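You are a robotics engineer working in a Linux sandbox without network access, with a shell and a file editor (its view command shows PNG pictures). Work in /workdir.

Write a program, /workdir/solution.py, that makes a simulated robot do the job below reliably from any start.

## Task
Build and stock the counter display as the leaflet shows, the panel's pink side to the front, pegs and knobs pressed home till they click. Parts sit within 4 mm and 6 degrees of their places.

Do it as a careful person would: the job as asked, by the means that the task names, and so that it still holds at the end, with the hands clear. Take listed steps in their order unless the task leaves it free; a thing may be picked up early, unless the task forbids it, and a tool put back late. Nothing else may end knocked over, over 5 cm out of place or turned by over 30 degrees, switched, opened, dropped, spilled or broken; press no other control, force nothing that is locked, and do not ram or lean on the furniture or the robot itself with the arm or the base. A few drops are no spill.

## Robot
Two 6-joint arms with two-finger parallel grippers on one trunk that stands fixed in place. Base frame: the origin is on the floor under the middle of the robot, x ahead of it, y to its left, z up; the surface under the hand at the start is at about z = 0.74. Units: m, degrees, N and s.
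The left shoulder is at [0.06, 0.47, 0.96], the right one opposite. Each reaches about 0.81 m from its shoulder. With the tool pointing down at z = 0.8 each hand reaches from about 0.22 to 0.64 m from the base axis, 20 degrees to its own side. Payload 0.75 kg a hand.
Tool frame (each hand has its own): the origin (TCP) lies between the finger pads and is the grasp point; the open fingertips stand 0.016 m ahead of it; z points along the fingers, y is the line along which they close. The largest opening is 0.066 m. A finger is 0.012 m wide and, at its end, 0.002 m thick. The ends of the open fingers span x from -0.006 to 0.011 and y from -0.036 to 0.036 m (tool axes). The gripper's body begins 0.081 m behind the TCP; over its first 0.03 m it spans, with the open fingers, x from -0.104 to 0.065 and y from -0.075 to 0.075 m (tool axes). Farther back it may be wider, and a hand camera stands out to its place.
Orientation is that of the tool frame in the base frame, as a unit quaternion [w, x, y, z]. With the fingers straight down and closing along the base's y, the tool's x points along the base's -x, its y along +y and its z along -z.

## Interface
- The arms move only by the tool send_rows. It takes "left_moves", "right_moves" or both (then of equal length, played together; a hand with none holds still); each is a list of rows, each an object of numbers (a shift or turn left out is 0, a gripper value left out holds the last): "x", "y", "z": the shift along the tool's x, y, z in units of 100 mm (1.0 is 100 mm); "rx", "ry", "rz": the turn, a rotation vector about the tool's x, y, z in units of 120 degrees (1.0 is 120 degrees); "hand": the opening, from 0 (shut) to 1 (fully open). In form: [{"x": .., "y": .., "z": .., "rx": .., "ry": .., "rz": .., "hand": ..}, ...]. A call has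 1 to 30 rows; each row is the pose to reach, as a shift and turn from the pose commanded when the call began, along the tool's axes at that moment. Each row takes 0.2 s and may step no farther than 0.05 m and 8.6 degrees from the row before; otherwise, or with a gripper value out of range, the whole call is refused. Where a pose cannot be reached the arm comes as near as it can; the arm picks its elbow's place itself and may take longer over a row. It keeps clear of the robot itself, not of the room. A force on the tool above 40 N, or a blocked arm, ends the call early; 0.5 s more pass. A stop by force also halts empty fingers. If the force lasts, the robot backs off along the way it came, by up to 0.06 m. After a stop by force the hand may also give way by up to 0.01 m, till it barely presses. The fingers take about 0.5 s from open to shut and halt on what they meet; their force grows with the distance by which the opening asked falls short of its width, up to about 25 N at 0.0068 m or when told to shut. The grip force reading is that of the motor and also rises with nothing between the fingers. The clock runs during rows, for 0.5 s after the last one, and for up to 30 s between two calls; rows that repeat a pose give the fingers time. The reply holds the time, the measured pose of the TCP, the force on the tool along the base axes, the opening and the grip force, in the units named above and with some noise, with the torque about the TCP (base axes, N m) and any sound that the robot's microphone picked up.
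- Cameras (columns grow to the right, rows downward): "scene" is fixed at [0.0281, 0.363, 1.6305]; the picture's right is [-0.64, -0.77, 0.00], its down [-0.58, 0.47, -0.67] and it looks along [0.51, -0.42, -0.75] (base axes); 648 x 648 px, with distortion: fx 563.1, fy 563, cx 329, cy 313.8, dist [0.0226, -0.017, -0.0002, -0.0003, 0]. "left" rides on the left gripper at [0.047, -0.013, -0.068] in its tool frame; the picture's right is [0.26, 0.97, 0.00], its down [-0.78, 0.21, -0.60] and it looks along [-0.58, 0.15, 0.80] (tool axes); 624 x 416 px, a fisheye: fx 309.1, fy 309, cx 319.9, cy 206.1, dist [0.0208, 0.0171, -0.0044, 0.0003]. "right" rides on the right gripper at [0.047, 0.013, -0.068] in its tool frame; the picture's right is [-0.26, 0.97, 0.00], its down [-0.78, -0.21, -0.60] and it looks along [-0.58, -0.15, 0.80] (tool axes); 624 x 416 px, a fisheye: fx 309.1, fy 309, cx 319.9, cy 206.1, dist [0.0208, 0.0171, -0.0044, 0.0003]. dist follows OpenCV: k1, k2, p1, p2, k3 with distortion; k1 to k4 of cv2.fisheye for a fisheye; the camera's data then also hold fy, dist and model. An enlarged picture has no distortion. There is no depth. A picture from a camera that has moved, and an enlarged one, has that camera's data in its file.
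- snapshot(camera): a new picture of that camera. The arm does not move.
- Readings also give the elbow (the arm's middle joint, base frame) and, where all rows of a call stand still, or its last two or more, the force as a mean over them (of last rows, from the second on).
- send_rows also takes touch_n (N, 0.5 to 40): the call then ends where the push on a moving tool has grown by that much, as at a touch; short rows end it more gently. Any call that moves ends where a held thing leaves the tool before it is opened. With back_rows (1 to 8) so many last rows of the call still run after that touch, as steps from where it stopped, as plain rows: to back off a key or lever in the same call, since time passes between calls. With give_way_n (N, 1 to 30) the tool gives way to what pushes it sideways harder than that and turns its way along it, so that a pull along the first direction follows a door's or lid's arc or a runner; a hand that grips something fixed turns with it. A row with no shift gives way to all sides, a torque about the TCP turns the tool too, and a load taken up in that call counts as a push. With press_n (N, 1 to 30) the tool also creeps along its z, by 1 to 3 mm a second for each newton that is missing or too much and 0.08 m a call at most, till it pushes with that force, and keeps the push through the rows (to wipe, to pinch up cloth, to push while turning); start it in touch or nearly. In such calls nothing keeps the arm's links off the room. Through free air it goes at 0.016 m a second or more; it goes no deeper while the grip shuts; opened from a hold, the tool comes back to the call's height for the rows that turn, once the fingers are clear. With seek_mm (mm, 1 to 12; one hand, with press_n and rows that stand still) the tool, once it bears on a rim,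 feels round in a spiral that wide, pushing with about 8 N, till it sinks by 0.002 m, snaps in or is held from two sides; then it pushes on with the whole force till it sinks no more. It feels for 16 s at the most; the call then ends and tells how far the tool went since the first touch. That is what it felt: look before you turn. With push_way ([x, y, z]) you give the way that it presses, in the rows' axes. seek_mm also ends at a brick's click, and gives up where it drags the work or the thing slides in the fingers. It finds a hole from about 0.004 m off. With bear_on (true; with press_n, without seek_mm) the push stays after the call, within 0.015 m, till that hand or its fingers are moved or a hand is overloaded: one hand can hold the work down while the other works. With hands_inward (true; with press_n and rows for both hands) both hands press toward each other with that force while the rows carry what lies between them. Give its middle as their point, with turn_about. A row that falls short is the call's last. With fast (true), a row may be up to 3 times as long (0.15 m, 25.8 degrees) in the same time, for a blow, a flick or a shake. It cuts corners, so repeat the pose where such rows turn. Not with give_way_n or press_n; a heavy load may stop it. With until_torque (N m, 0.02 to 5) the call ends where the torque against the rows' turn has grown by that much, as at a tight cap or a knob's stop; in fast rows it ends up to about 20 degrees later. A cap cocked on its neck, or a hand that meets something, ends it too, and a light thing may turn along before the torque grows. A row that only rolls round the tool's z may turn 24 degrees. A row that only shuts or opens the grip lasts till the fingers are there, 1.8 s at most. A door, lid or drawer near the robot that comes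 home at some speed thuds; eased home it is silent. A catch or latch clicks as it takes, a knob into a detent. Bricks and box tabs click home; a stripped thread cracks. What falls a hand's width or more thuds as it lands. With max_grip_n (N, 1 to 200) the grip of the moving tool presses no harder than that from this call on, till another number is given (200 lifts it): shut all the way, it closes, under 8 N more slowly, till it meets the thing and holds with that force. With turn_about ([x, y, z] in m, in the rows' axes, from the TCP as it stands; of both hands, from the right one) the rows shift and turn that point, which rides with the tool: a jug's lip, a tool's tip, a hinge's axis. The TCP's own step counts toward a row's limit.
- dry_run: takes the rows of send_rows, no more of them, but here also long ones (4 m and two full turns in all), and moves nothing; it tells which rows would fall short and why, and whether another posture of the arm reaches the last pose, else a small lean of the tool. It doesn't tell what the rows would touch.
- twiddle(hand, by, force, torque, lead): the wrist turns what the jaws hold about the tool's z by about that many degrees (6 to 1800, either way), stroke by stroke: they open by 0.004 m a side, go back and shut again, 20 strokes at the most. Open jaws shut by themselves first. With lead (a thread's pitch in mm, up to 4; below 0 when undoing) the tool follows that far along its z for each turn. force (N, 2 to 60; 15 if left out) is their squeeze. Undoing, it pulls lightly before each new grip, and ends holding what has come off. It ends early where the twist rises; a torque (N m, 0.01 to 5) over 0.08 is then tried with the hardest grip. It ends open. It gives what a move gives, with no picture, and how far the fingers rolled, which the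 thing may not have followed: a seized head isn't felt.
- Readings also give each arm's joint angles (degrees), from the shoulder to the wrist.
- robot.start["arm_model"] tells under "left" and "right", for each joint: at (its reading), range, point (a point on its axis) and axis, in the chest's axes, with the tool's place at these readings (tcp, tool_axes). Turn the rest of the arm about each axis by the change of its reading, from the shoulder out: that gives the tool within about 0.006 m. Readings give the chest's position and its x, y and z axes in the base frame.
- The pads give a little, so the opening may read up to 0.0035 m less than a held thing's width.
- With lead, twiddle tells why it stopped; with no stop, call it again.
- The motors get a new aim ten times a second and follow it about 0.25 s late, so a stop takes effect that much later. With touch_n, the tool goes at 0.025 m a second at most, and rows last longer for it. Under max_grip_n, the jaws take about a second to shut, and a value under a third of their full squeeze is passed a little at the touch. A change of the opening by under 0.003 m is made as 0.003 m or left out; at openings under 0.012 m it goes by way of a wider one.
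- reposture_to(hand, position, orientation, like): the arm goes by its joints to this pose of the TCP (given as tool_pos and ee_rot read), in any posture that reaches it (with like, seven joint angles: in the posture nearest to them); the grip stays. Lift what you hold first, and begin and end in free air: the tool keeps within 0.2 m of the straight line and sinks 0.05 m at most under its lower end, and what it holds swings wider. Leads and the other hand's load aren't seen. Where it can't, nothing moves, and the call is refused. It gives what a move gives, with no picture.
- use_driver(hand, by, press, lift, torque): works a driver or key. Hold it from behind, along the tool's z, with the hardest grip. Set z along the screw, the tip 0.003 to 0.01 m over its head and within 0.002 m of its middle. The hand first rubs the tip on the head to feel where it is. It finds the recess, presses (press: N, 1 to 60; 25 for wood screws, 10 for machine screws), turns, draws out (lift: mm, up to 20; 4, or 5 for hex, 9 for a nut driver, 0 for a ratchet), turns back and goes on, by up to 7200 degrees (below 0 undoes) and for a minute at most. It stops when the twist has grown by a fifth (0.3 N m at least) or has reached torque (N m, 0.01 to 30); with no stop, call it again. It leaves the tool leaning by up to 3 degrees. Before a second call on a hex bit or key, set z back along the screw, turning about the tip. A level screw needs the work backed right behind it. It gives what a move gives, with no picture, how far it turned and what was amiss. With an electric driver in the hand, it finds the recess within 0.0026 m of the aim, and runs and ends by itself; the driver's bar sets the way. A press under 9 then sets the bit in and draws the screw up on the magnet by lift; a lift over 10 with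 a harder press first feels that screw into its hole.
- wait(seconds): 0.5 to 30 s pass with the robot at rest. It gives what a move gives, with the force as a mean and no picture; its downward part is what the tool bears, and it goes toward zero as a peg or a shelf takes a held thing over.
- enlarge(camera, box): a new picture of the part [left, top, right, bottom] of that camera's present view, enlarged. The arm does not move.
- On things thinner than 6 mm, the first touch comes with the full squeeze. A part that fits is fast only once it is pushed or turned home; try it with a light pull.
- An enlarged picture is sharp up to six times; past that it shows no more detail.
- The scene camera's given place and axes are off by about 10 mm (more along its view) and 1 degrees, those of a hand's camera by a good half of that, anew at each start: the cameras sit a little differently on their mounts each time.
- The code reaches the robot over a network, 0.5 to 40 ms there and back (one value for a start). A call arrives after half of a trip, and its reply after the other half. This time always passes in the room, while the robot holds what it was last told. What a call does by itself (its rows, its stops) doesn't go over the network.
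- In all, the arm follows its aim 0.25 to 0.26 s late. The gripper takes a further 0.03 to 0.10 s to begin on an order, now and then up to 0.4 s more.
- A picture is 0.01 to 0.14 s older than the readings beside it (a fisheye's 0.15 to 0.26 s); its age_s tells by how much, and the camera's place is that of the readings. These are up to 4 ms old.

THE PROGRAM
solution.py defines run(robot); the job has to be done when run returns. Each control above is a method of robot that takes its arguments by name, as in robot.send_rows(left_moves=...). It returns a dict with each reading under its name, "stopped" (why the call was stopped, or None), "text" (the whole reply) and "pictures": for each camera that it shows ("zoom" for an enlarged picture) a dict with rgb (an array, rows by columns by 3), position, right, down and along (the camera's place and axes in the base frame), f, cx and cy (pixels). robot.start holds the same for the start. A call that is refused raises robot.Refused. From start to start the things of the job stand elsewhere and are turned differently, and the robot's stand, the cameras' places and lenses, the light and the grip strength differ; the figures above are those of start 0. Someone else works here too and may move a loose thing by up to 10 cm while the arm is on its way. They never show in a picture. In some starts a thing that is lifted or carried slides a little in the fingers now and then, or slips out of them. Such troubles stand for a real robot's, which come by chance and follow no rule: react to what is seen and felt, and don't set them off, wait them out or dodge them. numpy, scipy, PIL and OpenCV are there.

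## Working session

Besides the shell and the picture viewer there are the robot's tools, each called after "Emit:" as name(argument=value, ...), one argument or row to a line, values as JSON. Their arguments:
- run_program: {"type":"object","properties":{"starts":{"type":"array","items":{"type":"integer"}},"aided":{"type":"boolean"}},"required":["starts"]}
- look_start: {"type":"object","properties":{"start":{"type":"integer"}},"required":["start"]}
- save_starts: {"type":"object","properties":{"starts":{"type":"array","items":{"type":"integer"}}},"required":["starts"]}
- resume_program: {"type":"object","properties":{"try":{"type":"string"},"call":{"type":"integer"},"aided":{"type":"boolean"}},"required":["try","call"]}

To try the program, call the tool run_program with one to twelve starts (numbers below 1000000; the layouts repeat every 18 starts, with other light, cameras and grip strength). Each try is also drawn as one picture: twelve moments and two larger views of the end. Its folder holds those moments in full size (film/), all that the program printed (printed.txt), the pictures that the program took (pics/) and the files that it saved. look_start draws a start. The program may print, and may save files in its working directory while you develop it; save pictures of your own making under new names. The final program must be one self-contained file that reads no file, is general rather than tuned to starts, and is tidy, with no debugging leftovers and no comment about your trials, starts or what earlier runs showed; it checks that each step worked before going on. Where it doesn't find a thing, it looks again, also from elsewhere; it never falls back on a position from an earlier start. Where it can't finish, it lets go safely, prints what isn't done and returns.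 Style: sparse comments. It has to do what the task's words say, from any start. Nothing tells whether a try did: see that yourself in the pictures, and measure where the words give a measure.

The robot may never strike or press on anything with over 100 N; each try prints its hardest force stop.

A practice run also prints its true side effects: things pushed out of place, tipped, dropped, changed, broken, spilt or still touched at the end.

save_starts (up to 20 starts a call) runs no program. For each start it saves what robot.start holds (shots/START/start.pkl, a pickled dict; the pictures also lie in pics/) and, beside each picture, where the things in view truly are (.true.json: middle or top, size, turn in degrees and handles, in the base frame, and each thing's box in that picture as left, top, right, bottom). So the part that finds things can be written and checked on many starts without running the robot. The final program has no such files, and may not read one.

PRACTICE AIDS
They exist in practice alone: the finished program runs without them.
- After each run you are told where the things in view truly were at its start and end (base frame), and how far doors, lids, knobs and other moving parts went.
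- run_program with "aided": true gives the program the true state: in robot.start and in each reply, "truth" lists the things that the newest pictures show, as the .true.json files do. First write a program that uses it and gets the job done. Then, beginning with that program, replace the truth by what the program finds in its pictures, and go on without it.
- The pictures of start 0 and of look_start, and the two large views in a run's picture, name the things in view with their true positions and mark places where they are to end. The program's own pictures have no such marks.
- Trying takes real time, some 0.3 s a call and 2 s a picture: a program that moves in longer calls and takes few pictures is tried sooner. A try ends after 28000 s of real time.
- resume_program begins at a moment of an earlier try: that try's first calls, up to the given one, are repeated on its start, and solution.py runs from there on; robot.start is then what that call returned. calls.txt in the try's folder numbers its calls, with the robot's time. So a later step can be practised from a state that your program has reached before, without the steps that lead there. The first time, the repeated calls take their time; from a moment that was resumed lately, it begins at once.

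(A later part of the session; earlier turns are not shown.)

```bash
cd /workdir && cat src/07_looking.py src/08_finding.py
```

```text
# ---------------------------------------------------------------- looking

FLOOR = variances(0.12, 0.08)
CELL = 0.004
MAP_X, MAP_Y = np.arange(0.16, 0.86, CELL), np.arange(-0.62, 0.56, CELL)


class Shot:
    """A view, with its camera and the arms as they stood."""

    def __init__(self, view, camera, arms):
        self.view, self.camera = view, camera
        self.stance = [(arm.joints, arm.width) for arm in arms]


def shadowed(points, eyes, centres, radii):
    """Whether any of the spheres lies between each point and its eye."""
    eyes = np.broadcast_to(eyes, points.shape)
    way, length = unit(points - eyes), norm(points - eyes)[:, None]
    reach = way @ centres.T - (way * eyes).sum(1)[:, None]
    along = np.clip(reach, 0, length)
    return (cdist(eyes, centres, "sqeuclidean") - 2 * along * reach + along ** 2 < radii ** 2).any(1)


class Watcher(Mover):
    """Takes pictures and lets the belief learn from them."""

    def __init__(self, robot):
        super().__init__(robot)
        pictures = robot.start["pictures"]
        self.scene = Body(self.belief, "scene")
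        self.scene.put(camera_pose(pictures["scene"]), variances(np.array([8, 8, 16]), 0.8))
        self.lenses = {name: View(picture) for name, picture in pictures.items()}
        self.gains = {name: 1.0 for name in pictures}

    def owner(self, camera):
        return next((arm for arm in self.arms if arm.camera is camera), None)

    def picture(self, camera, target=None, radius=None):
        """A new picture, enlarged round a point of the room if one is given."""
        lens, zoom = self.lenses[camera.name], None
        if target is not None:
            seen = apply(inv(camera.pose), target)
            half = max(lens.width / 12, lens.focal[0] * radius / norm(seen))
            if half < 0.42 * lens.height:
                middle = np.clip(lens.project(seen), half, [lens.width - half, lens.height - half])
                zoom = [int(v) for v in (*(middle - half), *(middle + half))]
        reply = self.robot.enlarge(camera=camera.name, box=zoom) if zoom else self.robot.snapshot(camera=camera.name)
        picture = next(iter(reply["pictures"].values()))
        arm = self.owner(camera)
        if arm:
            arm.joints = arm.refine(arm.joints, camera_pose(picture) @ inv(arm.mount))
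        return picture

    def shoot(self, camera, target=None, radius=None):
        return Shot(View(self.picture(camera, target, radius), self.gains[camera.name]), camera, self.arms)

    def balance(self, camera, pictures):
        """Sets a camera's colour gains so that the table has its usual colour."""
        colours = []
        for picture in pictures:
            view = View(picture)
            pixels = view.project(apply(inv(camera_pose(picture)), grid(MAP_X[20:130:2], MAP_Y[40:250:2], [TABLE])))
            column, row = pixels[view.shows(pixels)].astype(int).T
            seen = view.rgb[row, column]
            colours.append(seen[(seen[:, 1] > 1.04 * seen[:, 0]) & (seen[:, 1] > 0.27) & (seen[:, 1] < 0.93)])
        colours = np.concatenate(colours)
        if len(colours) > 50:
            tint = TABLE_COLOUR / np.median(colours / colours[:, 1:2], 0)
            self.gains[camera.name] = tint * 0.55 / np.median(colours[:, 1])

    def recall(self, stance):
        for arm, (joints, width) in zip(self.arms, stance):
            before, arm.joints, arm.width = arm.joints, joints, width
            arm.wander(before)

    def blinds(self, camera):
        """The robot's spheres that can stand before a camera."""
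        spheres = []
        for arm in self.arms:
            centres, radii = arm.beads(arm.joints)
            part = slice(13, 13 + 2 * len(FINGER)) if arm.camera is camera else slice(None)
            spheres.append(np.column_stack([centres, radii + 0.0008])[part])
        return np.vstack(spheres)

    def covered(self, points, eyes, spheres, skip=()):
        hidden = shadowed(points, eyes, spheres[:, :3], spheres[:, 3]) | (points[:, 2] < TABLE - 0.002)
        for shape, place in self.obstacles(skip):
            back = inv(place)
            for solid in shape.solids:
                hidden |= solid.blocks(apply(back, points), apply(back, eyes))
        return hidden

    def study(self, shot, body, least=0.5):
        """Fits a body to a shot; learns from it if the picture bears out enough of the body's edges.
        Returns that share and the number of those edge points, or None if the body is out of sight."""
        camera = shot.camera.pose
        rows, spheres = body.slope_from(shot.camera), self.blinds(shot.camera)
        distance = max(0.05, body.shape.distance(apply(inv(body.pose), camera[None, :3, 3]))[0])
        view = shot.view.reduced(body.shape.roughness * shot.view.focal[0] / distance)
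        blur = 0.5 * distance / view.focal[0] / MM
        floor = FLOOR + variances(blur, blur * MM / body.shape.radius() / DEG)
        found = match(view, body.shape, inv(camera) @ body.pose, rows @ self.belief.cov @ rows.T + floor,
                      lambda points: self.covered(apply(camera, points), camera[:3, 3], spheres, [body]))
        if found is None:
            return None
        if found[2] >= least:
            self.belief.learn(rows, found[0], found[1], floor)
        return found[2], found[3]

    def look(self, camera, bodies, target=None, radius=None):
        shot = self.shoot(camera, target, radius)
        return [self.study(shot, body) for body in bodies if body.known]

    def calibrate(self, arm, shot):
        """Finds where a hand's camera sits, from its view of the fingers."""
        arm.tool.shape = fingers_shape(arm.width)
        rows = arm.tool.slope_from(arm.camera)
        found = match(shot.view, arm.tool.shape, inv(arm.camera.local), rows @ self.belief.cov @ rows.T + FLOOR,
                      lambda points: np.zeros(len(points), bool))
        if found and found[2] > 0.75:
            self.belief.learn(rows, found[0], found[1], FLOOR / 4)
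            return True
        return False

    def vantage(self, arm, points, rate, near=0.13, far=0.28, skip=(), ahead=()):
        """Joints from which an arm's camera sees the points; rate scores the directions towards it.
        They keep clear of the other arm, also at the joints that lie ahead of that."""
        points = np.reshape(points, (-1, 3))
        count = 6000
        ways, reach = unit(RNG.normal(size=(count, 3)) + 0.4 * Z), RNG.uniform(near, far, count)
        eyes = points.mean(0) + ways * reach[:, None]
        gaze = frame(arm.camera.local[:3, 3], (-0.36, 0.12 * arm.sign, 0.92), Y)
        q, slack = arm.solve(frame(eyes, -ways, RNG.normal(size=(count, 3))) @ inv(gaze))
        score = rate(ways) - 2.0 * reach - 0.5 * norm((q - arm.joints) * EFFORT)
        order = np.argsort(-score)
        order = order[(slack[order] > 0.08) & np.isfinite(score[order])][:400]
        other = self.other(arm)
        spheres = np.column_stack(other.beads(other.joints))
        ends = (points + 0.004 * ways[order, None]).reshape(-1, 3)
        hidden = self.covered(ends, np.repeat(eyes[order], len(points), 0), spheres, skip).reshape(-1, len(points)).mean(1)
        now, room = other.joints, np.inf
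        for other.joints in (*ahead, now):
            room = np.minimum(room, self.clearance(arm, q[order], None, arm.load_beads()))
        score = np.where(room > MARGIN, score[order] - 3 * hidden + 20 * room, -np.inf)
        if not len(order) or np.isinf(score.max()):
            raise Trouble(f"the {arm.side} hand finds no place to look from")
        return q[order[score.argmax()]]

    # ------------------------------------------------------------ searching

    def chart(self, shots, colour, *heights):
        """How well the shots agree that each place of the table has a colour at all the given heights."""
        total, count = np.zeros((2, len(heights), len(MAP_X), len(MAP_Y)), np.float32)
        for k, height in enumerate(heights):
            for shot in shots:
                view = shot.view
                pixels = view.project(apply(inv(shot.place), grid(MAP_X, MAP_Y, [height]))).reshape(len(MAP_X), -1, 2)
                weight = view.shows(pixels) * view.sample(shot.clear, pixels)
                total[k] += weight * np.log(0.1 + 0.9 * view.sample(view.like(colour), pixels))
                count[k] += weight
        agreed = (np.exp(total / np.maximum(count, 1e-6)) - 0.1) / 0.9
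        return (np.clip(agreed, 0, 1) * np.clip(count - 0.5, 0, 1)).prod(0) ** (1 / len(heights))

    def frame_shots(self, shots):
        """Notes for each shot where its camera was, and where the robot did not hide the room."""
        now = Shot(None, None, self.arms).stance
        for shot in shots:
            self.recall(shot.stance)
            shot.place, shot.clear = shot.camera.pose, np.ones(shot.view.rgb.shape[:2], np.float32)
            spheres = self.blinds(shot.camera)
            centres = apply(inv(shot.place), spheres[:, :3])
            rims = centres[:, None] + (1.15 * spheres[:, 3] + 0.002)[:, None, None] * \
                np.array([ring_of(unit(centre), 10) for centre in centres])
            for rim in shot.view.project(rims[(rims[..., 2] > 0.002).all(1)]):
                cv2.fillConvexPoly(shot.clear, np.clip(rim, -9999, 9999).astype(np.int32), 0)
        self.recall(now)


def spots(chart, length, width=None, rim=8.0, most=1, row=(0,)):
    """The best places (score, x, y, yaw) on a chart for a rectangle, for several of them side by side
    in a row, or for a disc if it has no width."""
    half = int((length / 2 + max(row) + 2 * rim) * MM / CELL)
    points = grid(*[np.arange(-half, half + 1)] * 2) * CELL / MM
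    yaws = np.arange(0, 180, min(15.0, 450 / (length / 2 + max(row)))) * DEG if width else np.zeros(1)
    scores = []
    for yaw in yaws:
        turned = points @ spin(2, yaw)[:2, :2]
        outside = np.min([(abs(turned - [0, side]) - [length / 2, width / 2]).max(1) for side in row], 0) \
            if width else norm(points) - length / 2
        inner, outer = np.clip(0.5 - outside / 4, 0, 1), (outside > rim / 2) & (outside < 1.5 * rim)
        kernel = (inner / inner.sum() - outer / outer.sum()).reshape(2 * half + 1, -1).astype(np.float32)
        scores.append(cv2.filter2D(chart, -1, kernel, borderType=cv2.BORDER_CONSTANT))
    best, turned = np.max(scores, 0), yaws[np.argmax(scores, 0)]
    found = []
    for _ in range(most):
        i, j = np.unravel_index(best.argmax(), best.shape)
        found.append((best[i, j], MAP_X[i], MAP_Y[j], turned[i, j]))
        cv2.circle(best, (int(j), int(i)), int(max(20, 0.6 * (width or length)) * MM / CELL), -1, -1)
    return found

# ---------------------------------------------------------------- finding the parts

SURVEY = np.array([[10, 23, 61, -2, 102, -70], [52, 20, 54, -26, 103, -56], [35, 26, 55, 25, 103, 20],
                   [37, 35, 34, 24, 100, 64], [42, 25, 55, 4, 76, 121]]) * DEG
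CARD_ORDER = ("red", "yellow", "blue", "purple")  # left to right, as on the leaflet
TUB_ORDER = ("black", "orange", "green")


def standing(x, y, z, yaw):
    return pose((x, y, z), spin(2, yaw))


def facing(x, y, yaw):
    """Of yaw and its opposite, the one that turns a thing's front to the robot."""
    return yaw + np.pi * (heading(yaw + np.pi / 2) @ (x, y, 0) < 0)


def level(shift, yaw, lean=0.1, height=0.2):
    """The covariance of a thing that stands on a known surface."""
    return variances(np.array([shift, shift, height]), np.array([lean, lean, yaw]))


class Finder(Watcher):
    """Finds the parts on the table."""

    def __init__(self, robot):
        super().__init__(robot)

        def part(name, shape):
            self.things.append(Body(self.belief, name, shape))
            return self.things[-1]

        self.base, self.panel, self.header = (part(name, shape()) for name, shape in (
            ("base", base_shape), ("panel", panel_shape), ("header", header_shape)))
        self.posts = [part("post", post_shape()) for _ in range(2)]
        self.pegs = [part("peg", peg_shape()) for _ in range(4)]
        self.cards = [part(colour + " card", card_shape(colour)) for colour in CARD_ORDER]
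        self.knobs = [part("knob", knob_shape()) for _ in range(2)]
        self.tubs = [part(colour + " tub", tub_shape(colour)) for colour in TUB_ORDER]
        self.rest_noted = False

    def review(self, body, shots, least=0.5):
        """Fits a body to earlier shots. Returns how many edge points bear it out, and what share they are."""
        now, good, total = Shot(None, None, self.arms).stance, 0.0, 1e-6
        for shot in shots:
            self.recall(shot.stance)
            found = self.study(shot, body, least)
            if found:
                good, total = good + found[1] * (found[0] >= least), total + found[1] / max(found[0], 0.05)
        self.recall(now)
        return good, good / total

    def identify(self, bodies, guesses, cov, shots, least=0.5):
        """Keeps the guess at the bodies' poses that the shots bear out best, if any is good enough."""
        before = self.belief.save()
        best = (0.0, before)
        for guess in guesses:
            for body, place in zip(bodies, guess):
                body.put(place, cov)
            ahead = sorted(shots, key=lambda shot: -apply(inv(shot.place), guess[0][:3, 3])[2] /
                           norm(shot.place[:3, 3] - guess[0][:3, 3]) ** 1.5)
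            good, share = np.mean([self.review(body, ahead, least) for body in bodies], 0)
            if good * share > best[0] and share > 0.7 * least:
                best = (good * share, self.belief.save())
            self.belief.restore(before)
        self.belief.restore(best[1])
        return best[0] > 0

    def vacant(self, height, margin=0.004):
        """The places of a chart that nothing known takes up."""
        points = grid(MAP_X, MAP_Y, [height])[:, None]
        return (self.gaps(points, 0.0) > margin).reshape(len(MAP_X), -1)

    def fix(self, name, shape, place, beside):
        """Notes a fixture, whose place is as well known as that of a part beside it."""
        body = Body(self.belief, name, shape)
        body.put(standing(*place[:2, 3], TABLE, bearing(place[:3, 0])), np.zeros((6, 6)), beside)
        body.attach(None)
        self.fixtures.append(body)

    def find_base(self, shots):
        height = TABLE + BASE_HEIGHT * MM
        for _, x, y, yaw in spots(self.chart(shots, "white", height), 330, 150, 20, 3):
            if self.identify([self.base], [[standing(x, y, height, yaw + half)] for half in (0, np.pi)],
                             level(20, 5), shots, 0.65):
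                return

    def find_sheets(self, shots):
        _, x, y, yaw = spots(self.chart(shots, "pink", 0.80, 0.865), 273, 30, 16)[0]
        if self.identify([self.panel], [[standing(x, y, 0.875, facing(x, y, yaw))]], level(10, 2, 2.0, 1.5), shots):
            foot = self.panel.pose @ pose(-PANEL_HEIGHT * MM * Z)
            beside = standing(*apply(foot, -0.048 * Y)[:2], 0.794, bearing(foot[:3, 0]))
            if self.identify([self.header], [[beside]], level(5, 1, 2.0, 1.5), shots, 0.4):
                self.fix("rack", rack_shape(146, 39, 18), self.header.pose @ pose(0.026 * Y), self.header)

    def find_posts(self, shots):
        ends = np.array(spots(self.chart(shots, "wood", 0.84, 0.89, 0.94), 22, most=2))[:, 1:3]
        yaw = bearing(ends[1] - ends[0]) + np.pi / 2
        guesses = [[standing(x, y, 0.955, yaw + half) @ pose(-4 * MM * X) for x, y in ends] for half in (0, np.pi)]
        if self.identify(self.posts, guesses, level(4, 4, 0.7, 1.0), shots):
            self.fix("rack", rack_shape(56, 21, 30), standing(*ends.mean(0), 0, yaw + np.pi / 2), self.posts[0])

    def find_cards(self, shots):
        found = np.array([spots(self.chart(shots, card.shape.colour, 0.775, 0.815), 48, 8)[0] for card in self.cards])
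        middle, square = found[:, 1:3].mean(0), cv2.minAreaRect(found[:, 1:3].astype(np.float32))[2] * DEG
        yaw = max((square, square + np.pi / 2), key=lambda yaw: np.cos(2 * (found[:, 3] - yaw)).sum())
        yaw = facing(*middle, yaw)
        if self.identify(self.cards, [[standing(x, y, 0.8105, yaw) for _, x, y, _ in found]], level(2, 2, 1.5, 1.0), shots):
            self.fix("rack", rack_shape(76, 46, 13), standing(*middle, 0, yaw), self.cards[0])

    def find_pegs(self, shots):
        chart = self.chart(shots, "steel", 0.761) * self.vacant(0.765, 0.01)
        row = np.array([-69, -23, 23, 69])
        _, x, y, yaw = spots(chart, 52, 10, row=row)[0]
        places = (x, y, 0.7605) + row[:, None] * MM * heading(yaw + np.pi / 2)
        guesses = [[frame(place, heading(yaw + half), Z) @ pose(0.023 * Z) for place in places] for half in (0, np.pi)]
        if self.identify(self.pegs, guesses, variances(np.array([2.5, 0.7, 3]), np.array([1.5, 3, 0])), shots):
            self.fix("rack", rack_shape(84, 13, 16), standing(x, y, 0, yaw + np.pi / 2), self.pegs[0])

    def find_rest(self, shots):
        """Notes the low rack that may be empty, and the leaflet."""
        self.rest_noted = True
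        score, x, y, yaw = spots(self.chart(shots, "wood", 0.748) * self.vacant(0.747, 0.006), 88, 32)[0]
        if score > 0.35:
            self.fix("rack", rack_shape(45, 16, 8), standing(x, y, 0, yaw), self.base)
        paper = cv2.blur(self.chart(shots, "white", 0.745) * self.vacant(0.765, 0.02), (3, 3)) > 0.45
        outlines = cv2.findContours(paper.astype(np.uint8), cv2.RETR_EXTERNAL, cv2.CHAIN_APPROX_SIMPLE)[0]
        if outlines:
            hull = cv2.approxPolyDP(cv2.convexHull(max(outlines, key=cv2.contourArea)), 2, True)[:, 0]
            hull = np.column_stack([MAP_X[hull[:, 1]], MAP_Y[hull[:, 0]]])
            a, b = max(zip(hull, np.roll(hull, 1, 0)),
                       key=lambda ends: np.ptp(ends, 0)[1] * (np.mean(ends, 0)[0] < hull[:, 0].max() - 0.02))
            half = norm(b - a) / 2 / MM + 10
            board = [(u, v, z) for u in (-half, half + 80) for v, z in ((0, 0), (80, 300), (200, 0))]
            middle = (a + b) / 2
            self.fix("leaflet", Shape("white").block(board, False),
                     standing(*middle, 0, facing(*middle, bearing(b - a))), self.base)

    def find_knob(self, knob, shots):
        chart = self.chart(shots, "pink", 0.755) * self.vacant(0.76)
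        for score, x, y, _ in spots(chart, 26, most=3):
            if score > 0.2 and self.identify([knob], [[pose((x, y, 0.754))]], variances(3, 0), shots):
                return

    def find_tub(self, tub, shots):
        chart = self.chart(shots, tub.shape.colour, 0.782) * self.vacant(0.77)
        for score, x, y, _ in spots(chart, 42, most=4):
            if score > 0.08 and self.identify([tub], [[pose((x, y, 0.782))]], level(3, 0, 0.3, 0.5), shots):
                return

    def find_all(self, shots):
        searches = [([self.base], self.find_base), ([self.panel, self.header], self.find_sheets),
                    (self.posts, self.find_posts), (self.cards, self.find_cards), (self.pegs, self.find_pegs)]
        for bodies, find in searches:
            if not all(body.known for body in bodies):
                self.frame_shots(shots)
                find(shots)
        if len(self.fixtures) == 4 and not self.rest_noted:
            self.find_rest(shots)
        for bodies, find in ((self.tubs, self.find_tub), (self.knobs, self.find_knob)):
            for body in bodies:
                if not body.known:
                    find(body, shots)

    def survey(self):
        """Looks over the whole table with both hands, and again from other places for what is missing."""
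        shots = []
        for attempt in range(3):
            pictures = []
            for arm in self.arms:
                self.park(self.other(arm))
                for joints in SURVEY:
                    joints = (joints + attempt * RNG.uniform(-1, 1, 6) * [0.12, 0, 0, 0.15, 0, 0.3]) * arm.mirror
                    raised = joints - np.arange(attempt, 12)[:, None] * (0, 0.05, 0, 0, 0, 0)
                    self.travel(arm, raised[np.argmax(self.clearance(arm, raised, OPENING) > MARGIN)], hand=OPENING)
                    pictures.append((arm, self.picture(arm.camera), Shot(None, arm.camera, self.arms)))
                self.balance(arm.camera, [picture for owner, picture, _ in pictures if owner is arm])
            self.park(self.right)
            for arm, picture, shot in pictures:
                shot.view, arm.width = View(picture, self.gains[arm.side]), shot.stance[arm is self.right][1]
                self.calibrate(arm, shot)
                shots.append(shot)
            self.find_all(shots)
            if all(body.known for body in self.things):
                return
        raise Trouble("not found: " + ", ".join(body.name for body in self.things if not body.known))

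    def search(self, body):
        """Looks for a part round the place where it was last, then over the whole table."""
        last, body.known, body.parent = np.r_[body.position[:2], TABLE + 0.02], False, None
        arm = self.left if (last[1] > -0.05 or self.right.load) and not self.left.load else self.right
        self.park(self.other(arm))
        shots = []
        for side in unit(heading(bearing(arm.shoulder - last) + np.array([0, 1.4, -1.4, 2.6])) + 1.5 * Z):
            self.travel(arm, self.vantage(arm, last, lambda ways: 6 * ways @ side, 0.2, 0.32), hand=OPENING)
            shots.append(self.shoot(arm.camera))
            if len(shots) > 2:
                self.frame_shots(shots)
                self.find_all(shots)
            if body.known:
                return
        self.survey()
```

```bash
cd /workdir && cat src/09_handling.py src/10_base.py
```

```text
# ---------------------------------------------------------------- handling

TIP = np.array([0.0037, 0, 0.016])  # the middle between the fingertips, in the tool frame
STAND_OFF = 0.045


def pinches(points, closings, ways):
    """Tool poses with the fingertips at the points, closing along the given lines and pointing the given ways."""
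    poses = frame(points, ways, closings)
    return np.concatenate([poses, poses @ turn(np.pi * Z)]) @ pose(-TIP)


def leaning(azimuths, tilts):
    return heading(azimuths) * np.sin(tilts)[:, None] - Z * np.cos(tilts)[:, None]


def backed(poses, distance):
    return poses @ pose(-distance * Z)


class Lost(Trouble):
    """A part is not where it was thought to be."""

    def __init__(self, body):
        super().__init__(f"the {body.name} is not where it was")
        self.body = body


class Handler(Finder):
    """Takes parts up and sets them down."""

    def fitness(self, arm, stations, width, skip, bonus, most=150):
        """Rates sets of tool poses by their reach and room; -inf where any pose of a set is no good."""
        q, slack = arm.solve(stations)
        smooth = (abs(np.diff(q, axis=1)).max((1, 2), initial=0) < 1.2)
        score = np.where((slack.min(1) > 0.02) & smooth, bonus + 2 * np.minimum(slack.min(1), 0.3), -np.inf)
        rated = np.full(len(score), -np.inf)
        order = np.argsort(-score)[:np.isfinite(score).sum()]
        for some in np.array_split(order, np.arange(most, len(order), most))[:8]:
            if len(some):
                room = self.clearance(arm, q[some].reshape(-1, 6), width, None, skip, True).reshape(len(some), -1).min(1)
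                rated[some] = np.where(room > 0.0015, score[some] - 0.004 / np.clip(room, 1e-4, 0.02), -np.inf)
            if np.isfinite(rated).sum() > most / 3:
                break
        return rated

    def pick_stations(self, body, grasps, lift):
        tools = body.pose @ grasps
        return np.stack([backed(tools, STAND_OFF), backed(tools, STAND_OFF / 2), tools, shifted(tools, lift)], -3)

    def place_stations(self, tools, hover):
        return np.stack([shifted(tools, hover), tools, backed(tools, STAND_OFF / 2), backed(tools, STAND_OFF)], -3)

    def choose(self, body, grasps, bonus, opening, lift, targets=None, hover=None, held=None):
        """The arm and grasp (with its number) that suit both where a part is and one of the poses it may be given."""
        best, held = (-np.inf, None, None, None), grasps if held is None else held
        for arm in (arm for arm in self.arms if not arm.load):
            score, hand = bonus, arm.hand_beads(opening)[::3]
            for poses, beads, room in ((held, arm.palm, 0.005), (backed(grasps, STAND_OFF), hand, 0.012)):
                gaps = body.shape.distance(apply(poses, beads[:, :3])) - beads[:, 3]
                score = np.where(gaps.min(1) > room, score, -np.inf)
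            if targets is not None:
                stations = self.place_stations(targets[:, None] @ held, hover)
                q, slack = arm.solve(self.pick_stations(body, grasps, lift))
                swing = abs(arm.solve(stations[:, :, 0])[0] - q[:, -1])[..., 3:].sum(-1)
                score = self.fitness(arm, stations.reshape(-1, *stations.shape[2:]), opening, [body],
                                     (np.where(slack.min(1) > 0.02, score, -np.inf) - 0.06 * swing).ravel(), 400)
                score = score.reshape(len(targets), -1).max(0)
            score = self.fitness(arm, self.pick_stations(body, grasps, lift), opening, [body], score)
            best = max(best, (score.max(), arm, grasps[score.argmax()], score.argmax()), key=lambda choice: choice[0])
        if best[1] is None:
            raise Trouble(f"no way to hold the {body.name}")
        print("GRASP", body.name, best[1].side, fmt(apply(best[2], TIP) / MM), "z", fmt(best[2][:3, 2], 2), "x", fmt(best[2][:3, 0], 2), round(best[0], 2))
        return best[1:]

    def make_way(self, arm, goal):
        """Parks the other arm if it stands near where this one is going."""
        other = self.other(arm)
        mine, theirs = arm.beads(arm.solve(goal)[0])[0], other.beads(other.joints)[0]
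        if cdist(mine, theirs).min() < 0.16:
            self.park(other)

    def sight(self, camera, body, point=(0, 0, 0), radius=None, others=(), least=0.5):
        """Looks at a point of a body. Returns whether the body is there."""
        target = apply(body.pose, point)
        shot = self.shoot(camera, None if radius is None else target, radius)
        found = self.study(shot, body, least)
        for other in others:
            self.study(shot, other, least)
        return found is not None and found[0] >= least

    def approach(self, arm, body, grasp, opening, doubt, radius=None, tolerance=1 * MM):
        """Brings the open fingers round a part, having looked at it from close by."""
        self.make_way(arm, body.pose @ grasp)
        self.travel(arm, backed(body.pose @ grasp, STAND_OFF), hand=opening)
        body.loosen(doubt)
        if not self.sight(arm.camera, body, apply(grasp, TIP), radius):
            raise Lost(body)
        self.line(arm, backed(body.pose @ grasp, 0.022))
        self.settle(arm, backed(body.pose @ grasp, 0.022), TIP, 1.5 * tolerance, 1.5 * DEG, 3, arm.tool.pose[:3, 2])
        if not self.sight(arm.camera, body, apply(grasp, TIP), radius):
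            raise Lost(body)
        self.line(arm, body.pose @ grasp, 0.008)
        self.settle(arm, body.pose @ grasp, TIP, tolerance, 1.0 * DEG, 5)

    def clasp(self, arm, body, grasp, thickness, more=0.003, play=2.0):
        """Shuts the fingers on a part, which then rides with the tool."""
        self.grip(arm, 0)
        if not thickness - 0.0042 < arm.width < thickness + more or arm.width < 0.0004:
            raise Trouble(f"the fingers missed the {body.name}")
        body.attach(arm.tool)
        body.local = shifted(body.local, -apply(body.local @ grasp, TIP)[1] * Y)
        body.loosen(variances(np.array([0.5, 0.3, 0.5]) * play, play), arm.tool.pose @ pose(TIP))
        arm.load, arm.held_width = body, arm.width

    def release(self, arm, opening, doubt=variances(1.0, 1.0)):
        """Opens the fingers and draws them straight back."""
        body, arm.load = arm.load, None
        if body:
            body.attach(None)
            body.loosen(doubt)
        self.grip(arm, opening)
        self.line(arm, backed(arm.tool.pose, STAND_OFF))

    def best_target(self, arm, targets, hover, opening, bonus=0.0):
        """Of the poses that the load may be given, the one that suits the arm best."""
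        stations = self.place_stations(targets @ inv(arm.load.local), hover)
        score = self.fitness(arm, stations, opening, [arm.load], bonus)
        if np.isinf(score.max()):
            raise Trouble(f"no way to set the {arm.load.name} down")
        return targets[score.argmax()]

    def lift(self, arm, shift, step=0.012):
        if not self.line(arm, shifted(arm.tool.pose, shift), step) or arm.width < 0.0004:
            raise Trouble(f"the {arm.load.name} did not come up")

    def set_down(self, arm, target, opening):
        """Lowers the load to a pose on a surface and lets go."""
        goal = target @ inv(arm.load.local)
        self.make_way(arm, goal)
        self.travel(arm, shifted(goal, 0.04 * Z))
        self.line(arm, shifted(goal, 0.004 * Z))
        self.line(arm, shifted(goal, -0.001 * Z), 0.003, -1.5 * Z)
        self.release(arm, opening, level(1.5, 0, 0.3, 0.5) if arm.load in self.tubs else variances(2, 5))

# ---------------------------------------------------------------- bringing the base within reach

WORK = np.array([0.36, -0.01, -90 * DEG])  # where both arms reach all of the display
DRAG, DRAG_RADIUS = 13.0, 0.094  # the table's friction on the base, and its mean lever
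LATTICE = np.array([0.015, 0.015, 7.5 * DEG])
TUB_OPENING, KNOB_OPENING = 0.056, 0.042


def round_grasps(depth, tilts):
    """Grasps across an upright round thing, and a bonus for the upright ones."""
    azimuth, tilt = grid(np.arange(0, 180, 12) * DEG, np.array(tilts) * DEG).T
    grasps = pinches(-depth * Z, heading(azimuth + np.pi / 2), leaning(azimuth, tilt))
    return grasps, np.tile(-0.8 * tilt ** 2, 2)


def base_handles():
    """Pinches on the walls of the wells and sockets: a tool pose in the base's frame, the wall's thickness, a toll."""
    walls = [((u, WELL_V, -7.5), Y, 31, (-36, -20, 0, 20, 36), 0) for u in (-37.5, 37.5)]
    walls += [((u, -68.5, -7.5), X, 13, (-36, -20, 0, 20, 36), 0) for u in WELLS[::2]]
    walls += [((u, SOCKET_V, -4.5), Y, 15.3, (-18, 18), 4) for u in (-157.4, 157.4)]
    for point, along, width, tilts, toll in walls:
        for tilt in np.array(tilts) * DEG:
            for grasp in pinches((np.array([point]) - along * point[2] * np.sin(tilt) * (0.5 if toll else 1)) * MM,
                                 np.cross(along, Z), along * np.sin(tilt) - Z * np.cos(tilt)):
                yield grasp, width * MM, toll + 3 * (1 - np.cos(tilt))


def base_pose(state):
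    return pose(state * [1, 1, 0] + (TABLE + BASE_HEIGHT * MM) * Z, spin(2, state[..., 2]))


def state_of(place):
    return np.r_[place[:2, 3], bearing(place[:3, 0])]


def drag_wrench(move, lever):
    """The force and the torque at a handle, `lever` away from the middle, for a move (x, y, yaw) of the base."""
    scale = DRAG / norm(move * [1, 1, DRAG_RADIUS])[..., None]
    force = scale * move * [1, 1, 0]
    return force, scale * move * [0, 0, DRAG_RADIUS ** 2] - np.cross(lever * [1, 1, 0], force)


class Dragger(Handler):
    """Clears the way, and slides and turns the base to where it can be built on."""

    def base_state(self):
        return state_of(self.base.pose)

    def mounted(self):
        return [body for body in self.things if body.parent is self.base]

    def base_lattice(self):
        """The cells, states and room of the free places for the base; the first is where it stands."""
        cells = grid(np.arange(-26, 12), np.arange(-16, 17), np.arange(48))
        cells = cells[np.argsort(cells.any(1), kind="stable")]
        states = self.base_state() + cells * LATTICE
        inside = (abs(states[:, :2] - (0.5, -0.05)) < (0.2, 0.16)).all(1) | (abs(cells[:, :2]) < 2).all(1)
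        cells, states = cells[inside], states[inside]
        rim = np.array([(u, v, -30) for u, v in grid(np.linspace(-165, 165, 23), np.linspace(-75, 75, 11))
                        if abs(u) == 165 or abs(v) == 75]) * MM
        flat = grid(MAP_X, MAP_Y, [TABLE + 0.004])[:, None]
        chart = self.gaps(flat, 0.0, [self.base, *self.tubs, *self.knobs, *self.mounted()], floor=-1).reshape(len(MAP_X), -1)
        room = []
        for some in np.array_split(states, 40):
            at = ((apply(base_pose(some), rim)[..., :2] - (MAP_X[0], MAP_Y[0])) / CELL).astype(np.float32)
            room += list(cv2.remap(chart.astype(np.float32), at[..., 1], at[..., 0], cv2.INTER_LINEAR).min(1))
        free = np.array(room) > min(0.012, room[0] - 0.002)
        return cells[free], states[free], np.array(room)[free]

    def base_way(self, pinch_torque):
        """The cheapest chain of strokes (arm, grasp, wall, states) that brings the base to its place."""
        cells, states, room = self.base_lattice()
        moves = np.array([m for m in grid(*[(-1, 0, 1)] * 3) if m.any()])
        lengths = norm(moves * [1, 1, 0.8]).astype(np.float32)
        index = np.full((60, 60, 48), len(cells))
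        index[tuple(cells.T)] = np.arange(len(cells))
        after = np.array([index[tuple(((cells + m) % index.shape).T)] for m in moves])
        options, tolls, torques = [], [], []
        others = [body for body in self.things + self.fixtures if body not in self.mounted()]
        for arm, (grasp, wall, toll) in itertools.product(self.arms, base_handles()):
            hand = arm.hand_beads(wall + 0.013)
            near = apply(self.base.pose @ np.array([grasp, backed(grasp, STAND_OFF)]), hand[:, :3])
            if arm.load or self.gaps(near, hand[:, 3], others, floor=-1).min() < 0.008:
                continue
            tools = base_pose(states) @ grasp
            fits = (arm.solve(tools)[1] > 0.1) & (apply(tools, arm.palm[-8:, :3])[..., 0].min(1) > PLATFORM_X + 0.01)
            fits[fits] = arm.solve(backed(tools[fits], STAND_OFF))[1] > 0.04
            if fits.any():
                lever = spin(2, states[0, 2] + np.arange(48) * LATTICE[2]) @ grasp[:3, 3]
                torque = abs(drag_wrench(moves[:, None] * LATTICE, lever)[1][..., 2])
                options.append((arm, grasp, wall))
                torques.append(np.where(torque < pinch_torque, 2 * torque, np.inf))
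                tolls.append(np.where(fits, 1 + 0.02 / np.clip(room, 0.003, 0.05) + toll, np.inf))
        if not options:
            return None
        tolls, torques = np.array(tolls, np.float32), np.array(torques, np.float32)
        away = norm(np.column_stack([states[:, :2] - WORK[:2], wrap(states[:, 2] - WORK[2])]) / LATTICE)
        barred = np.column_stack([np.where(np.isinf(tolls), tolls, 0), np.full(len(options), np.inf, np.float32)])
        left = barred + np.r_[np.where(away < 1.8, 8 * away, np.inf), 0].astype(np.float32)
        for _ in range(150):
            before = left.copy()
            for m, length in enumerate(lengths):
                onward = length * (tolls + torques[:, m, cells[:, 2]]) + left[:, after[m]]
                np.minimum(left[:, :-1], onward, out=left[:, :-1])
            np.minimum(left, left.min(0) + barred + 18, out=left)
            if (before == left).all():
                break
        strokes, node = [], 0
        while np.isfinite(left[:, node].min()):
            k = left[:, node].argmin()
            way = [states[node]]
            while True:
                onward = lengths * (tolls[k, node] + torques[k, :, cells[node, 2]]) + left[k, after[:, node]]
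                if onward.min() > left[k, node] + 1e-3:
                    break
                way.append(way[-1] + moves[onward.argmin()] * LATTICE)
                node = after[onward.argmin(), node]
            if away[node] < 1.8 and left[:, node].min() > 8 * away[node] - 1e-3:
                goal = np.r_[WORK[:2], way[-1][2] + wrap(WORK[2] - way[-1][2])]
                return strokes + [(*options[k], np.array(way[:max(1, len(way) - 1)] + [goal]))]
            strokes.append((*options[k], np.array(way)))

    def take_round(self, body, targets, hover=0.04 * Z):
        """Picks up a tub or a knob so that it can be given one of the target poses."""
        tub = body in self.tubs
        opening = TUB_OPENING if tub else KNOB_OPENING
        grasps, bonus = round_grasps(0.018 if tub else 0.004, np.arange(-50, 51, 10))
        grasps = inv(body.pose) @ pose(body.position) @ grasps
        arm, grasp, _ = self.choose(body, grasps, bonus, opening, 0.045 * Z, targets, hover)
        self.approach(arm, body, grasp, opening, level(3, 0) if tub else variances(np.array([2, 2, 2]), 0), 0.04)
        self.clasp(arm, body, grasp, 0.041 if tub else 0.027)
        self.lift(arm, 0.045 * Z)
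        return arm, opening

    def set_aside(self, body, swept):
        """Moves a loose part to a free place away from the base's way."""
        places = grid(np.arange(0.26, 0.47, 0.02), np.arange(-0.54, 0.39, 0.02), [TABLE + 0.004])
        places = places[(self.gaps(places[:, None], 0.0, [body], most=0.07, floor=-1) > 0.06) & (swept(places) > 0.07)]
        places = places[np.argsort(norm(places - body.position))[:60:5]]
        places[:, 2] = body.position[2]
        targets = np.array([pose(place, spin(2, yaw) @ body.pose[:3, :3])
                            for place in places for yaw in np.arange(-60, 61, 30) * DEG])
        arm, opening = self.take_round(body, targets)
        way = norm(targets[:, :3, 3] - body.position)
        self.set_down(arm, self.best_target(arm, targets, 0.04 * Z, opening, -2 * way), opening)

    def stroke(self, arm, grasp, wall, states):
        """Pinches a wall of the base and leads the base through the states, as long as it follows."""
        self.approach(arm, self.base, grasp, wall + 0.013, level(2, 1))
        self.clasp(arm, self.base, grasp, wall + 0.002)
        self.base.attach(None)
        arm.load, aimed = None, states[0]
        states[1:-1] = (states[:-2] + 2 * states[1:-1] + states[2:]) / 4
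        for leg in np.array_split(states[1:], int(np.ceil((len(states) - 1) / 3))) + [states[-1:]] * 2:
            now = self.base_state()
            now[2] = aimed[2] + wrap(now[2] - aimed[2])
            slid = state_of(inv(base_pose(now)) @ arm.tool.pose @ inv(grasp))
            if abs(slid[2]) > 14 * DEG or arm.width < 0.6 * wall or norm((now - states[-1]) / LATTICE) < 0.4:
                break
            held, way = standing(*slid[:2], 0, slid[2]) @ grasp, np.vstack([now, leg])
            way = np.array([np.interp(np.arange(0, len(leg) + 0.1, 0.5), range(len(way)), column) for column in way.T]).T
            places, aimed = base_pose(way[1:]), leg[-1]
            wrench = np.hstack(drag_wrench(np.diff(way, axis=0), (places @ held - places)[:, :3, 3])) - [0, 0, 1.5, 0, 0, 0]
            went = self.follow(arm, arm.solve(places @ held)[0], wrench)
            place = base_pose(state_of(arm.tool.pose @ inv(held)))
            self.base.put(place, level(2.5, 7, 0.3, 0.5), about=pose(apply(place @ grasp, TIP)))
            seen = self.sight(arm.camera, self.base)
            print("LEG", went, seen, np.round((self.base_state() - aimed)[:2] / MM), round(wrap(self.base_state() - aimed)[2] / DEG, 1), np.round(slid / [MM, MM, DEG], 1), arm.width, arm.force)
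            if not (went and seen):
                break
        self.relax(arm)
        self.release(arm, wall + 0.013)
        self.base.loosen(level(2, 2))
        if not self.sight(arm.camera, self.base):
            raise Lost(self.base)

    def base_placed(self, leniency=1):
        miss = self.base_state() - WORK
        return norm(miss[:2]) < 0.013 * leniency and abs(wrap(miss[2])) < 4 * DEG * leniency

    def bring_base(self):
        for _ in range(14):
            if self.base_placed():
                return
            strokes = self.base_way(0.4) or self.base_way(0.9)
            if not strokes:
                break
            places = base_pose(np.vstack([stroke[-1] for stroke in strokes]))

            def swept(points):
                return self.base.shape.distance(apply(inv(places), points)).min(0)

            for body in self.tubs + self.knobs:
                if not body.parent and swept(body.position[None] - 0.01 * Z)[0] < 0.045:
                    self.set_aside(body, swept)
            self.stroke(*strokes[0])
        raise Trouble("the base is not within reach")
```

```bash
cd /workdir && cat src/11_mating.py src/12_build.py; cat solution.py; cat dev/harness.py
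```

```text
# ---------------------------------------------------------------- putting one part into another

class Fit:
    """How a part goes home, in mm: its pose there and the way in, both in the first host's frame; the travel
    from the first touch to home, and how much of it shows that the part has entered; the part's leading points."""

    def __init__(self, part, hosts, seat, way, depth, bite, *points):
        self.part, self.hosts, self.way = part, hosts, way
        self.seat = pose(seat[:3, 3] * MM, seat[:3, :3])
        self.depth, self.bite, self.points = depth * MM, bite * MM, np.array(points) * MM

    def frame(self):
        return self.hosts[0].pose

    @property
    def forward(self):
        return self.frame()[:3, :3] @ self.way

    @property
    def home(self):
        return self.frame() @ self.seat

    def place(self, gap):
        """The part's pose in the room, `gap` short of the first touch."""
        return shifted(self.home, -(self.depth + gap) * self.forward)

    def tool(self, gap):
        return self.place(gap) @ inv(self.part.local)

    def mouths(self):
        return apply(self.place(0), self.points)

    def gaps(self):
        return (self.mouths() - apply(self.part.pose, self.points)) @ self.forward

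    def aside(self):
        return apply(self.part.pose, self.points) - self.mouths() + np.outer(self.gaps(), self.forward)

    def short(self):
        """How far the part still is from home."""
        return self.gaps().max() + self.depth


class Grooves(Fit):
    """A fit between two posts, in the axes of the base, from the middle between the posts' tops."""

    def frame(self):
        first, second, base = (host.pose for host in self.hosts)
        along = second[:3, 3] - first[:3, 3]
        return frame((first + second)[:3, 3] / 2, base[:3, 2], np.cross(base[:3, 2], along))


class Fitter(Dragger):
    """Guides a held part home under the eyes of both hands."""

    def holder(self, part):
        return next((arm for arm in self.arms if arm.load is part), None)

    def check_hold(self, arm):
        if arm.width < arm.held_width - 0.0035 or arm.width < 0.0003:
            part, arm.load = arm.load, None
            part.attach(None)
            raise Lost(part)

    def shake(self, arm, shift, twist):
        """Allows for the load having moved in the fingers."""
        self.check_hold(arm)
        arm.load.loosen(variances(np.array([1, 0.3, 1]) * shift, np.array([0.6, 1, 0.4]) * twist), arm.tool.pose @ pose(TIP))

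    def spot(self, shot, body, doubts, about=None):
        """Fits a body to a shot, with more doubt each time that it isn't there."""
        before = self.belief.save()
        for doubt in doubts:
            body.loosen(doubt, about)
            found = self.study(shot, body, 0.55)
            if found is None or found[0] >= 0.55:
                return found is not None
            self.belief.restore(before)
        return False

    def present(self, arm, fit, gap, rate, near=0.12, far=0.22):
        """Holds the load before its place, and brings the other hand's camera to where it sees both."""
        other = self.other(arm)
        self.best_target(arm, fit.home[None], -(fit.depth + gap) * fit.forward, arm.width)
        self.make_way(arm, fit.tool(gap))
        self.travel(arm, fit.tool(gap))
        self.check_hold(arm)
        arm.way_out = fit.tool(gap)
        ahead = arm.solve(np.array([fit.tool(-fit.depth / 2), fit.tool(-fit.depth), backed(fit.tool(-fit.depth), STAND_OFF)]))[0]
        points = np.vstack([fit.mouths(), apply(fit.part.pose, fit.points)])
        for _ in range(2):
            self.travel(other, self.vantage(other, points, rate, near, far, ahead=ahead))
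            shot = self.shoot(other.camera)
            if not self.spot(shot, self.base, (level(3, 1), level(20, 6))):
                raise Lost(self.base)
            for host in fit.hosts:
                host is self.base or self.study(shot, host)
            if self.spot(shot, fit.part, (variances(1.5, 2), variances(6, 8)), arm.tool.pose @ pose(TIP)):
                self.report(fit, "presented")
                return
            rate = functools.partial(lambda old, ways: old(ways) + RNG.normal(size=len(ways)), rate)
        raise Trouble(f"the {fit.part.name} is not to be seen in the hand")

    def compare(self, fit, cameras, radius=0.03):
        """Measures a part against its hosts in enlarged pictures of its leading points."""
        for camera, point in itertools.product(cameras, fit.points):
            gap = np.clip(fit.gaps().mean(), -fit.depth, 0.04)
            shot = self.shoot(camera, apply(fit.place(max(gap, 0) / 2), point), radius + max(gap, 0) / 2)
            for body in (*fit.hosts, fit.part):
                self.study(shot, body, 0.45)
        self.report(fit, "seen")

    def report(self, fit, words):
        print("  >", words, fit.part.name, "aside", fmt(fit.aside() / MM), "gaps", fmt(fit.gaps() / MM), "sd", fmt(np.sqrt(np.diag(fit.part.doubt(fit.hosts[0], fit.points[0]))) / MM, 2), "tilt", fmt(offset(fit.place(0), fit.part.pose)[3:] / DEG))

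    def enter(self, arm, fit, tolerance, cameras):
        """Leads the load into the mouth of its place, and tries again where it lands on the rim."""
        for attempt in range(8):
            if fit.gaps().min() > 0.016 or attempt:
                self.line(arm, fit.tool(0.012), 0.008)
            self.ease(arm, fit.tool(0.006))
            self.shake(arm, 0.2, 0.3)
            self.compare(fit, cameras)
            for gap in (0.0035, 0.002, 0.003, 0.002):
                self.ease(arm, fit.tool(gap))
                self.report(fit, "eased")
                if norm(fit.aside()).max() < tolerance:
                    break
            self.ease(arm, fit.tool(-min(fit.bite + 0.003, fit.depth)), 0.0015, learn=0)
            self.report(fit, "pecked")
            self.shake(arm, 0.7, 0.7)
            self.compare(fit, cameras[:1])
            if fit.gaps().max() < -fit.bite:
                return
        raise Trouble(f"the {fit.part.name} does not go in")

    def drive(self, arm, fit, forces, cameras, close=1.0 * MM):
        """Slides an entered load home, and pushes harder each time that it stays short."""
        while fit.short() > 0.03:
            before = fit.short()
            self.line(arm, fit.tool(max(before - 0.045, 0.02) - fit.depth), 0.006)
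            self.shake(arm, 0.7, 0.7)
            self.compare(fit, cameras[:1], 0.06)
            if fit.short() > before - 0.005:
                break
        for force in forces:
            self.ease(arm, fit.tool(-fit.depth - 0.001), 0.003, force * fit.forward, 0)
            self.report(fit, "pushed")
            self.shake(arm, 0.7, 0.7)
            self.compare(fit, cameras[:1], 0.05)
            if fit.short() < close:
                return
        raise Trouble(f"the {fit.part.name} does not go home")

    def leave(self, arm, fit, opening, doubt):
        """Lets go of a part at its place, and checks that it stays there."""
        arm.way_out = None
        self.relax(arm)
        self.release(arm, opening, variances(1, 1))
        shot = self.shoot(self.other(arm).camera)
        seen = [self.study(shot, body) for body in (*fit.hosts, fit.part)][-1]
        miss = offset(fit.home, fit.part.pose)
        print("  > left", fit.part.name, seen, twist(miss))
        if not seen or seen[0] < 0.5:
            raise Lost(fit.part)
        if norm(miss[:3]) > 0.003 or norm(miss[3:]) > 4 * DEG:
            raise Trouble(f"the {fit.part.name} is not in its place")
        fit.part.put(fit.home, doubt, self.base)

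# ---------------------------------------------------------------- building the display

POST_OPENING, SHEET_OPENING = 0.038, 0.036


def post_grasps():
    """Grasps from either side of a post, and a bonus for low ones across the plain faces."""
    height, tilt = grid(np.arange(-150, -9, 20), np.arange(-70, 71, 10) * DEG).T
    grasps, bonus = [], []
    for closing, along, lead, toll in ((Y, X, 3, 0), (X, Y, 7, 0.3)):
        ways = np.outer(np.sin(tilt), along) - np.outer(np.cos(tilt), Z)
        points = 3.85 * X + np.outer(height, Z) + np.outer(lead * np.sign(tilt), along)
        grasps.append(pinches(points * MM, closing, ways))
        bonus.append(np.tile(-4 * MM * height - toll, 2))
    return np.concatenate(grasps), np.concatenate(bonus)


def sheet_grasps(depth):
    """Pinches on a sheet's top edge. Where the sheet is too far away, the fingers lean across it and it swings
    in line with them as it leaves its rack. Gives the grasps before and after that, and their bonus."""
    u, tilt, lean = grid((-10, 0, 10), np.arange(-60, 61, 5) * DEG, np.arange(0, 45, 2) * DEG).T
    ways = np.outer(np.sin(tilt), X) - np.outer(np.cos(tilt), Z)
    points = (np.outer(u, X) - depth * Z) * MM
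    held = pinches(points, Y, ways)
    sine, cosine = np.sin(lean)[:, None], np.cos(lean)[:, None]
    closings = cosine * Y - sine * ways
    wedge = 0.005 * cosine + (depth * MM / np.cos(tilt)[:, None] + 0.005 * abs(np.tan(tilt))[:, None]) * sine
    taken = pinches(points - 0.0025 * Y + closings * wedge / 2, closings, cosine * ways + sine * Y)
    return taken, held, np.tile(-15 * lean - 0.5 * tilt ** 2 - 0.01 * abs(u), 2)


def from_height(height, toward=np.zeros(3)):
    """Rates the directions to a camera by their rise, and by how they agree with another one."""
    return lambda ways: ways @ toward - 6 * (ways[:, 2] - height) ** 2


class Builder(Fitter):
    """The steps of the leaflet."""

    def stand_post(self, post, side):
        seat = pose((side * (SOCKET_U + TENON_X), SOCKET_V, POST_HEIGHT), spin(2, np.pi * (side > 0)))
        fit = Fit(post, [self.base], seat, -Z, TENON_LENGTH, 3.5, (TENON_X, 0, -POST_HEIGHT - TENON_LENGTH))
        arm = self.holder(post)
        if not arm:
            arm, grasp, _ = self.choose(post, *post_grasps(), POST_OPENING, 0.05 * Z, fit.home[None], 0.05 * Z)
            self.approach(arm, post, grasp, POST_OPENING, level(2, 4, 0.5, 0.5))
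            self.clasp(arm, post, grasp, 0.023)
            self.lift(arm, 0.05 * Z, 0.008)
        cameras = [self.other(arm).camera, arm.camera]
        self.present(arm, fit, 0.02, from_height(0.5))
        self.enter(arm, fit, 0.8 * MM, cameras)
        self.drive(arm, fit, (1, 4, 8), cameras)
        self.leave(arm, fit, POST_OPENING, variances(0.2, 0.15))

    def slide_sheet(self, sheet, bottom, height):
        seat = pose((0, 0, bottom + height - POST_HEIGHT))
        fit = Grooves(sheet, [*self.posts, self.base], seat, -Z, POST_HEIGHT - bottom, 4.5, (-136, 0, -height), (136, 0, -height))
        arm = self.holder(sheet)
        if not arm:
            taken, held, bonus = sheet_grasps(13)
            arm, grasp, k = self.choose(sheet, taken, bonus, SHEET_OPENING, 0.03 * Z - 0.01 * sheet.pose[:3, 1],
                                        fit.home[None], (fit.depth + 0.03) * Z, held)
            self.approach(arm, sheet, grasp, SHEET_OPENING, level(2, 0.5, 1.5, 0.5))
            self.clasp(arm, sheet, grasp, 0.005, 0.025)
            self.lift(arm, 0.03 * Z - 0.01 * sheet.pose[:3, 1], 0.004)
            sheet.local = inv(held[k])
            arm.held_width = arm.width
            self.shake(arm, 4, 6)
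            self.sight(arm.camera, sheet)
        cameras = [self.other(arm).camera]
        self.present(arm, fit, 0.035, from_height(0.35, -self.base.pose[:3, 1]), 0.2, 0.3)
        self.enter(arm, fit, 1.0 * MM, cameras)
        self.drive(arm, fit, (1, 3, 6), cameras, 2 * MM)
        self.leave(arm, fit, 0.02, variances(0.4, 0.2))

    def recover(self, trouble):
        for arm in self.arms:
            if arm.load and arm.way_out is not None:
                self.line(arm, arm.way_out, 0.006)
            arm.way_out = None
        if isinstance(trouble, Lost):
            self.search(trouble.body)
        elif not self.base_placed(2):
            for arm in self.arms:
                self.park(arm)
            self.bring_base()

    def persist(self, step, *parts):
        """Does a step, and sets things right and tries again where it goes wrong."""
        trouble = None
        for _ in range(6):
            try:
                if trouble:
                    self.recover(trouble)
                return step(*parts)
            except Trouble as new:
                trouble = new
                print(trouble)
        raise trouble
import sys; sys.path.insert(0,'/workdir/dev')
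from harness import *
def run(robot):
    job=begin(robot,Builder,which(robot,['020_start%d/base'%k for k in (3,6,9)]));w=job
    w.posts.sort(key=lambda p:-p.position[1])
    steps(job,[('post1',w.stand_post,w.posts[1],1),('post2',w.stand_post,w.posts[0],-1),('panel',w.slide_sheet,w.panel,0,131)])
from lib import *
import lib,os,traceback
from log import Logged
def fmt(v,k=1): return '['+' '.join('%.*f'%(k,x) for x in np.ravel(v))+']'
def twist(t): return fmt(t[:3]/MM)+fmt(t[3:]/DEG)
lib.fmt=fmt;lib.twist=twist
def dev(cls):
    class Dev(cls):
        quiet=False
        def identify(s,*a,**k):
            s.quiet=True
            try: return cls.identify(s,*a,**k)
            finally: s.quiet=False
        def study(s,shot,body,least=.5):
            if s.quiet: return cls.study(s,shot,body,least)
            before=inv(shot.camera.pose)@body.pose;got=[];old=lib.match
            def spy(*a):
                r=old(*a);got.append(r);return r
            lib.match=spy
            try: r=cls.study(s,shot,body,least)
            finally: lib.match=old
            n=s.robot.n+s.robot.before;os.makedirs('ov',exist_ok=True)
            if not hasattr(shot,'im'): shot.im=(np.clip(shot.view.rgb,0,1)[...,::-1]**.8*255).astype(np.uint8).copy();shot.name='ov/%04d_%03d_%s.jpg'%(n,len(os.listdir('ov')),shot.camera.name[0])
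            if got and got[0]:
                sg=got[0][5];k=shot.view.focal[0]/sg.view.focal[0]
                for u,g in zip((sg.pixels+.5)*k-.5,sg.good):
                    cv2.circle(shot.im,(int(round(u[0])),int(round(u[1]))),1,(0,255,0) if g>.4 else (0,0,255),-1)
                s.robot.note('   see',shot.name[3:-4],body.name,'%.2f %d'%r,twist(got[0][4]))
            else: s.robot.note('   see',shot.name[3:-4],body.name,'out of sight')
            cv2.imwrite(shot.name,shot.im,[cv2.IMWRITE_JPEG_QUALITY,92]);return r
    return Dev
def checkpoint(job,name):
    r=job.robot;job.robot=None;c=job.__class__;job.__class__=Finder
    for k,v in job.lenses.items():
        v.rgb=v.hsv=v.likeness=v.colour=None
    with open(name+'.pkl','wb') as f: pickle.dump((job,r.n+r.before),f)
    job.robot=r;job.__class__=c;print('CHECKPOINT',name,r.n+r.before);r.note('CHECKPOINT',name,r.n+r.before)
def reshape(job):
    fresh={'base':base_shape,'panel':panel_shape,'header':header_shape,'post':post_shape,'peg':peg_shape,'knob':knob_shape}
    for b in job.things:
        kind=b.name.split()[-1]
        b.shape=fresh[kind]() if kind in fresh else (card_shape if kind=='card' else tub_shape)(b.name.split()[0]);b.beads=b.shape.beads()
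    for a in job.arms:
        a.palm=palm_beads(a.sign)
        for k,v in (('stick',np.zeros(6)),('way_out',None),('held_width',a.width)):
            if not hasattr(a,k): setattr(a,k,v)
    class R: start=None
    if hasattr(job,'prepare'): job.prepare()
def begin(robot,cls,resume=None):
    robot=Logged(robot);lib.print=robot.note;cls=dev(cls)
    if resume is None: return cls(robot)
    job,n=pickle.load(open('/workdir/runs/'+resume+'.pkl','rb'));job.__class__=cls;job.robot=robot;robot.before=n;robot.n=0
    reshape(job);return job
def where(job,bodies=None):
    print(' '.join('%s%s'%(b.name[:5],np.round(b.position,3).tolist()) for b in bodies or job.things).replace(', ',','))
def gather(job,arm,target,dirs,radii,bodies,out,near=.11,far=.2):
    for d in dirs:
        d=unit(d)
        try: job.watch(arm,[target],lambda ways:8*ways@d,near,far)
        except Trouble as e: print(e);continue
        for r in radii:
            p=job.picture(arm.camera,None if r is None else target,r)
            out.append((p,job.gains[arm.side],[inv(arm.camera.pose)@b.pose for b in bodies],arm.camera.pose))
    return out

def which(robot,names):
    """the checkpoint whose joints are those of this start"""
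    def far(n):
        job=pickle.load(open('/workdir/runs/'+n+'.pkl','rb'))[0]
        return sum(abs(np.delete(robot.start[a.side+'_joint angles'],2)*DEG*a.mirror-a.joints).sum() for a in job.arms)
    return min(names,key=far)
def steps(job,todo):
    for name,f,*a in todo:
        job.robot.note('STEP',name,'t=%s'%job.robot.last.get('t'))
        try: job.persist(f,*a)
        except Exception:
            job.robot.note(traceback.format_exc());print('FAILED',name,traceback.format_exc().splitlines()[-1]);return False
        checkpoint(job,name)
    return True
```

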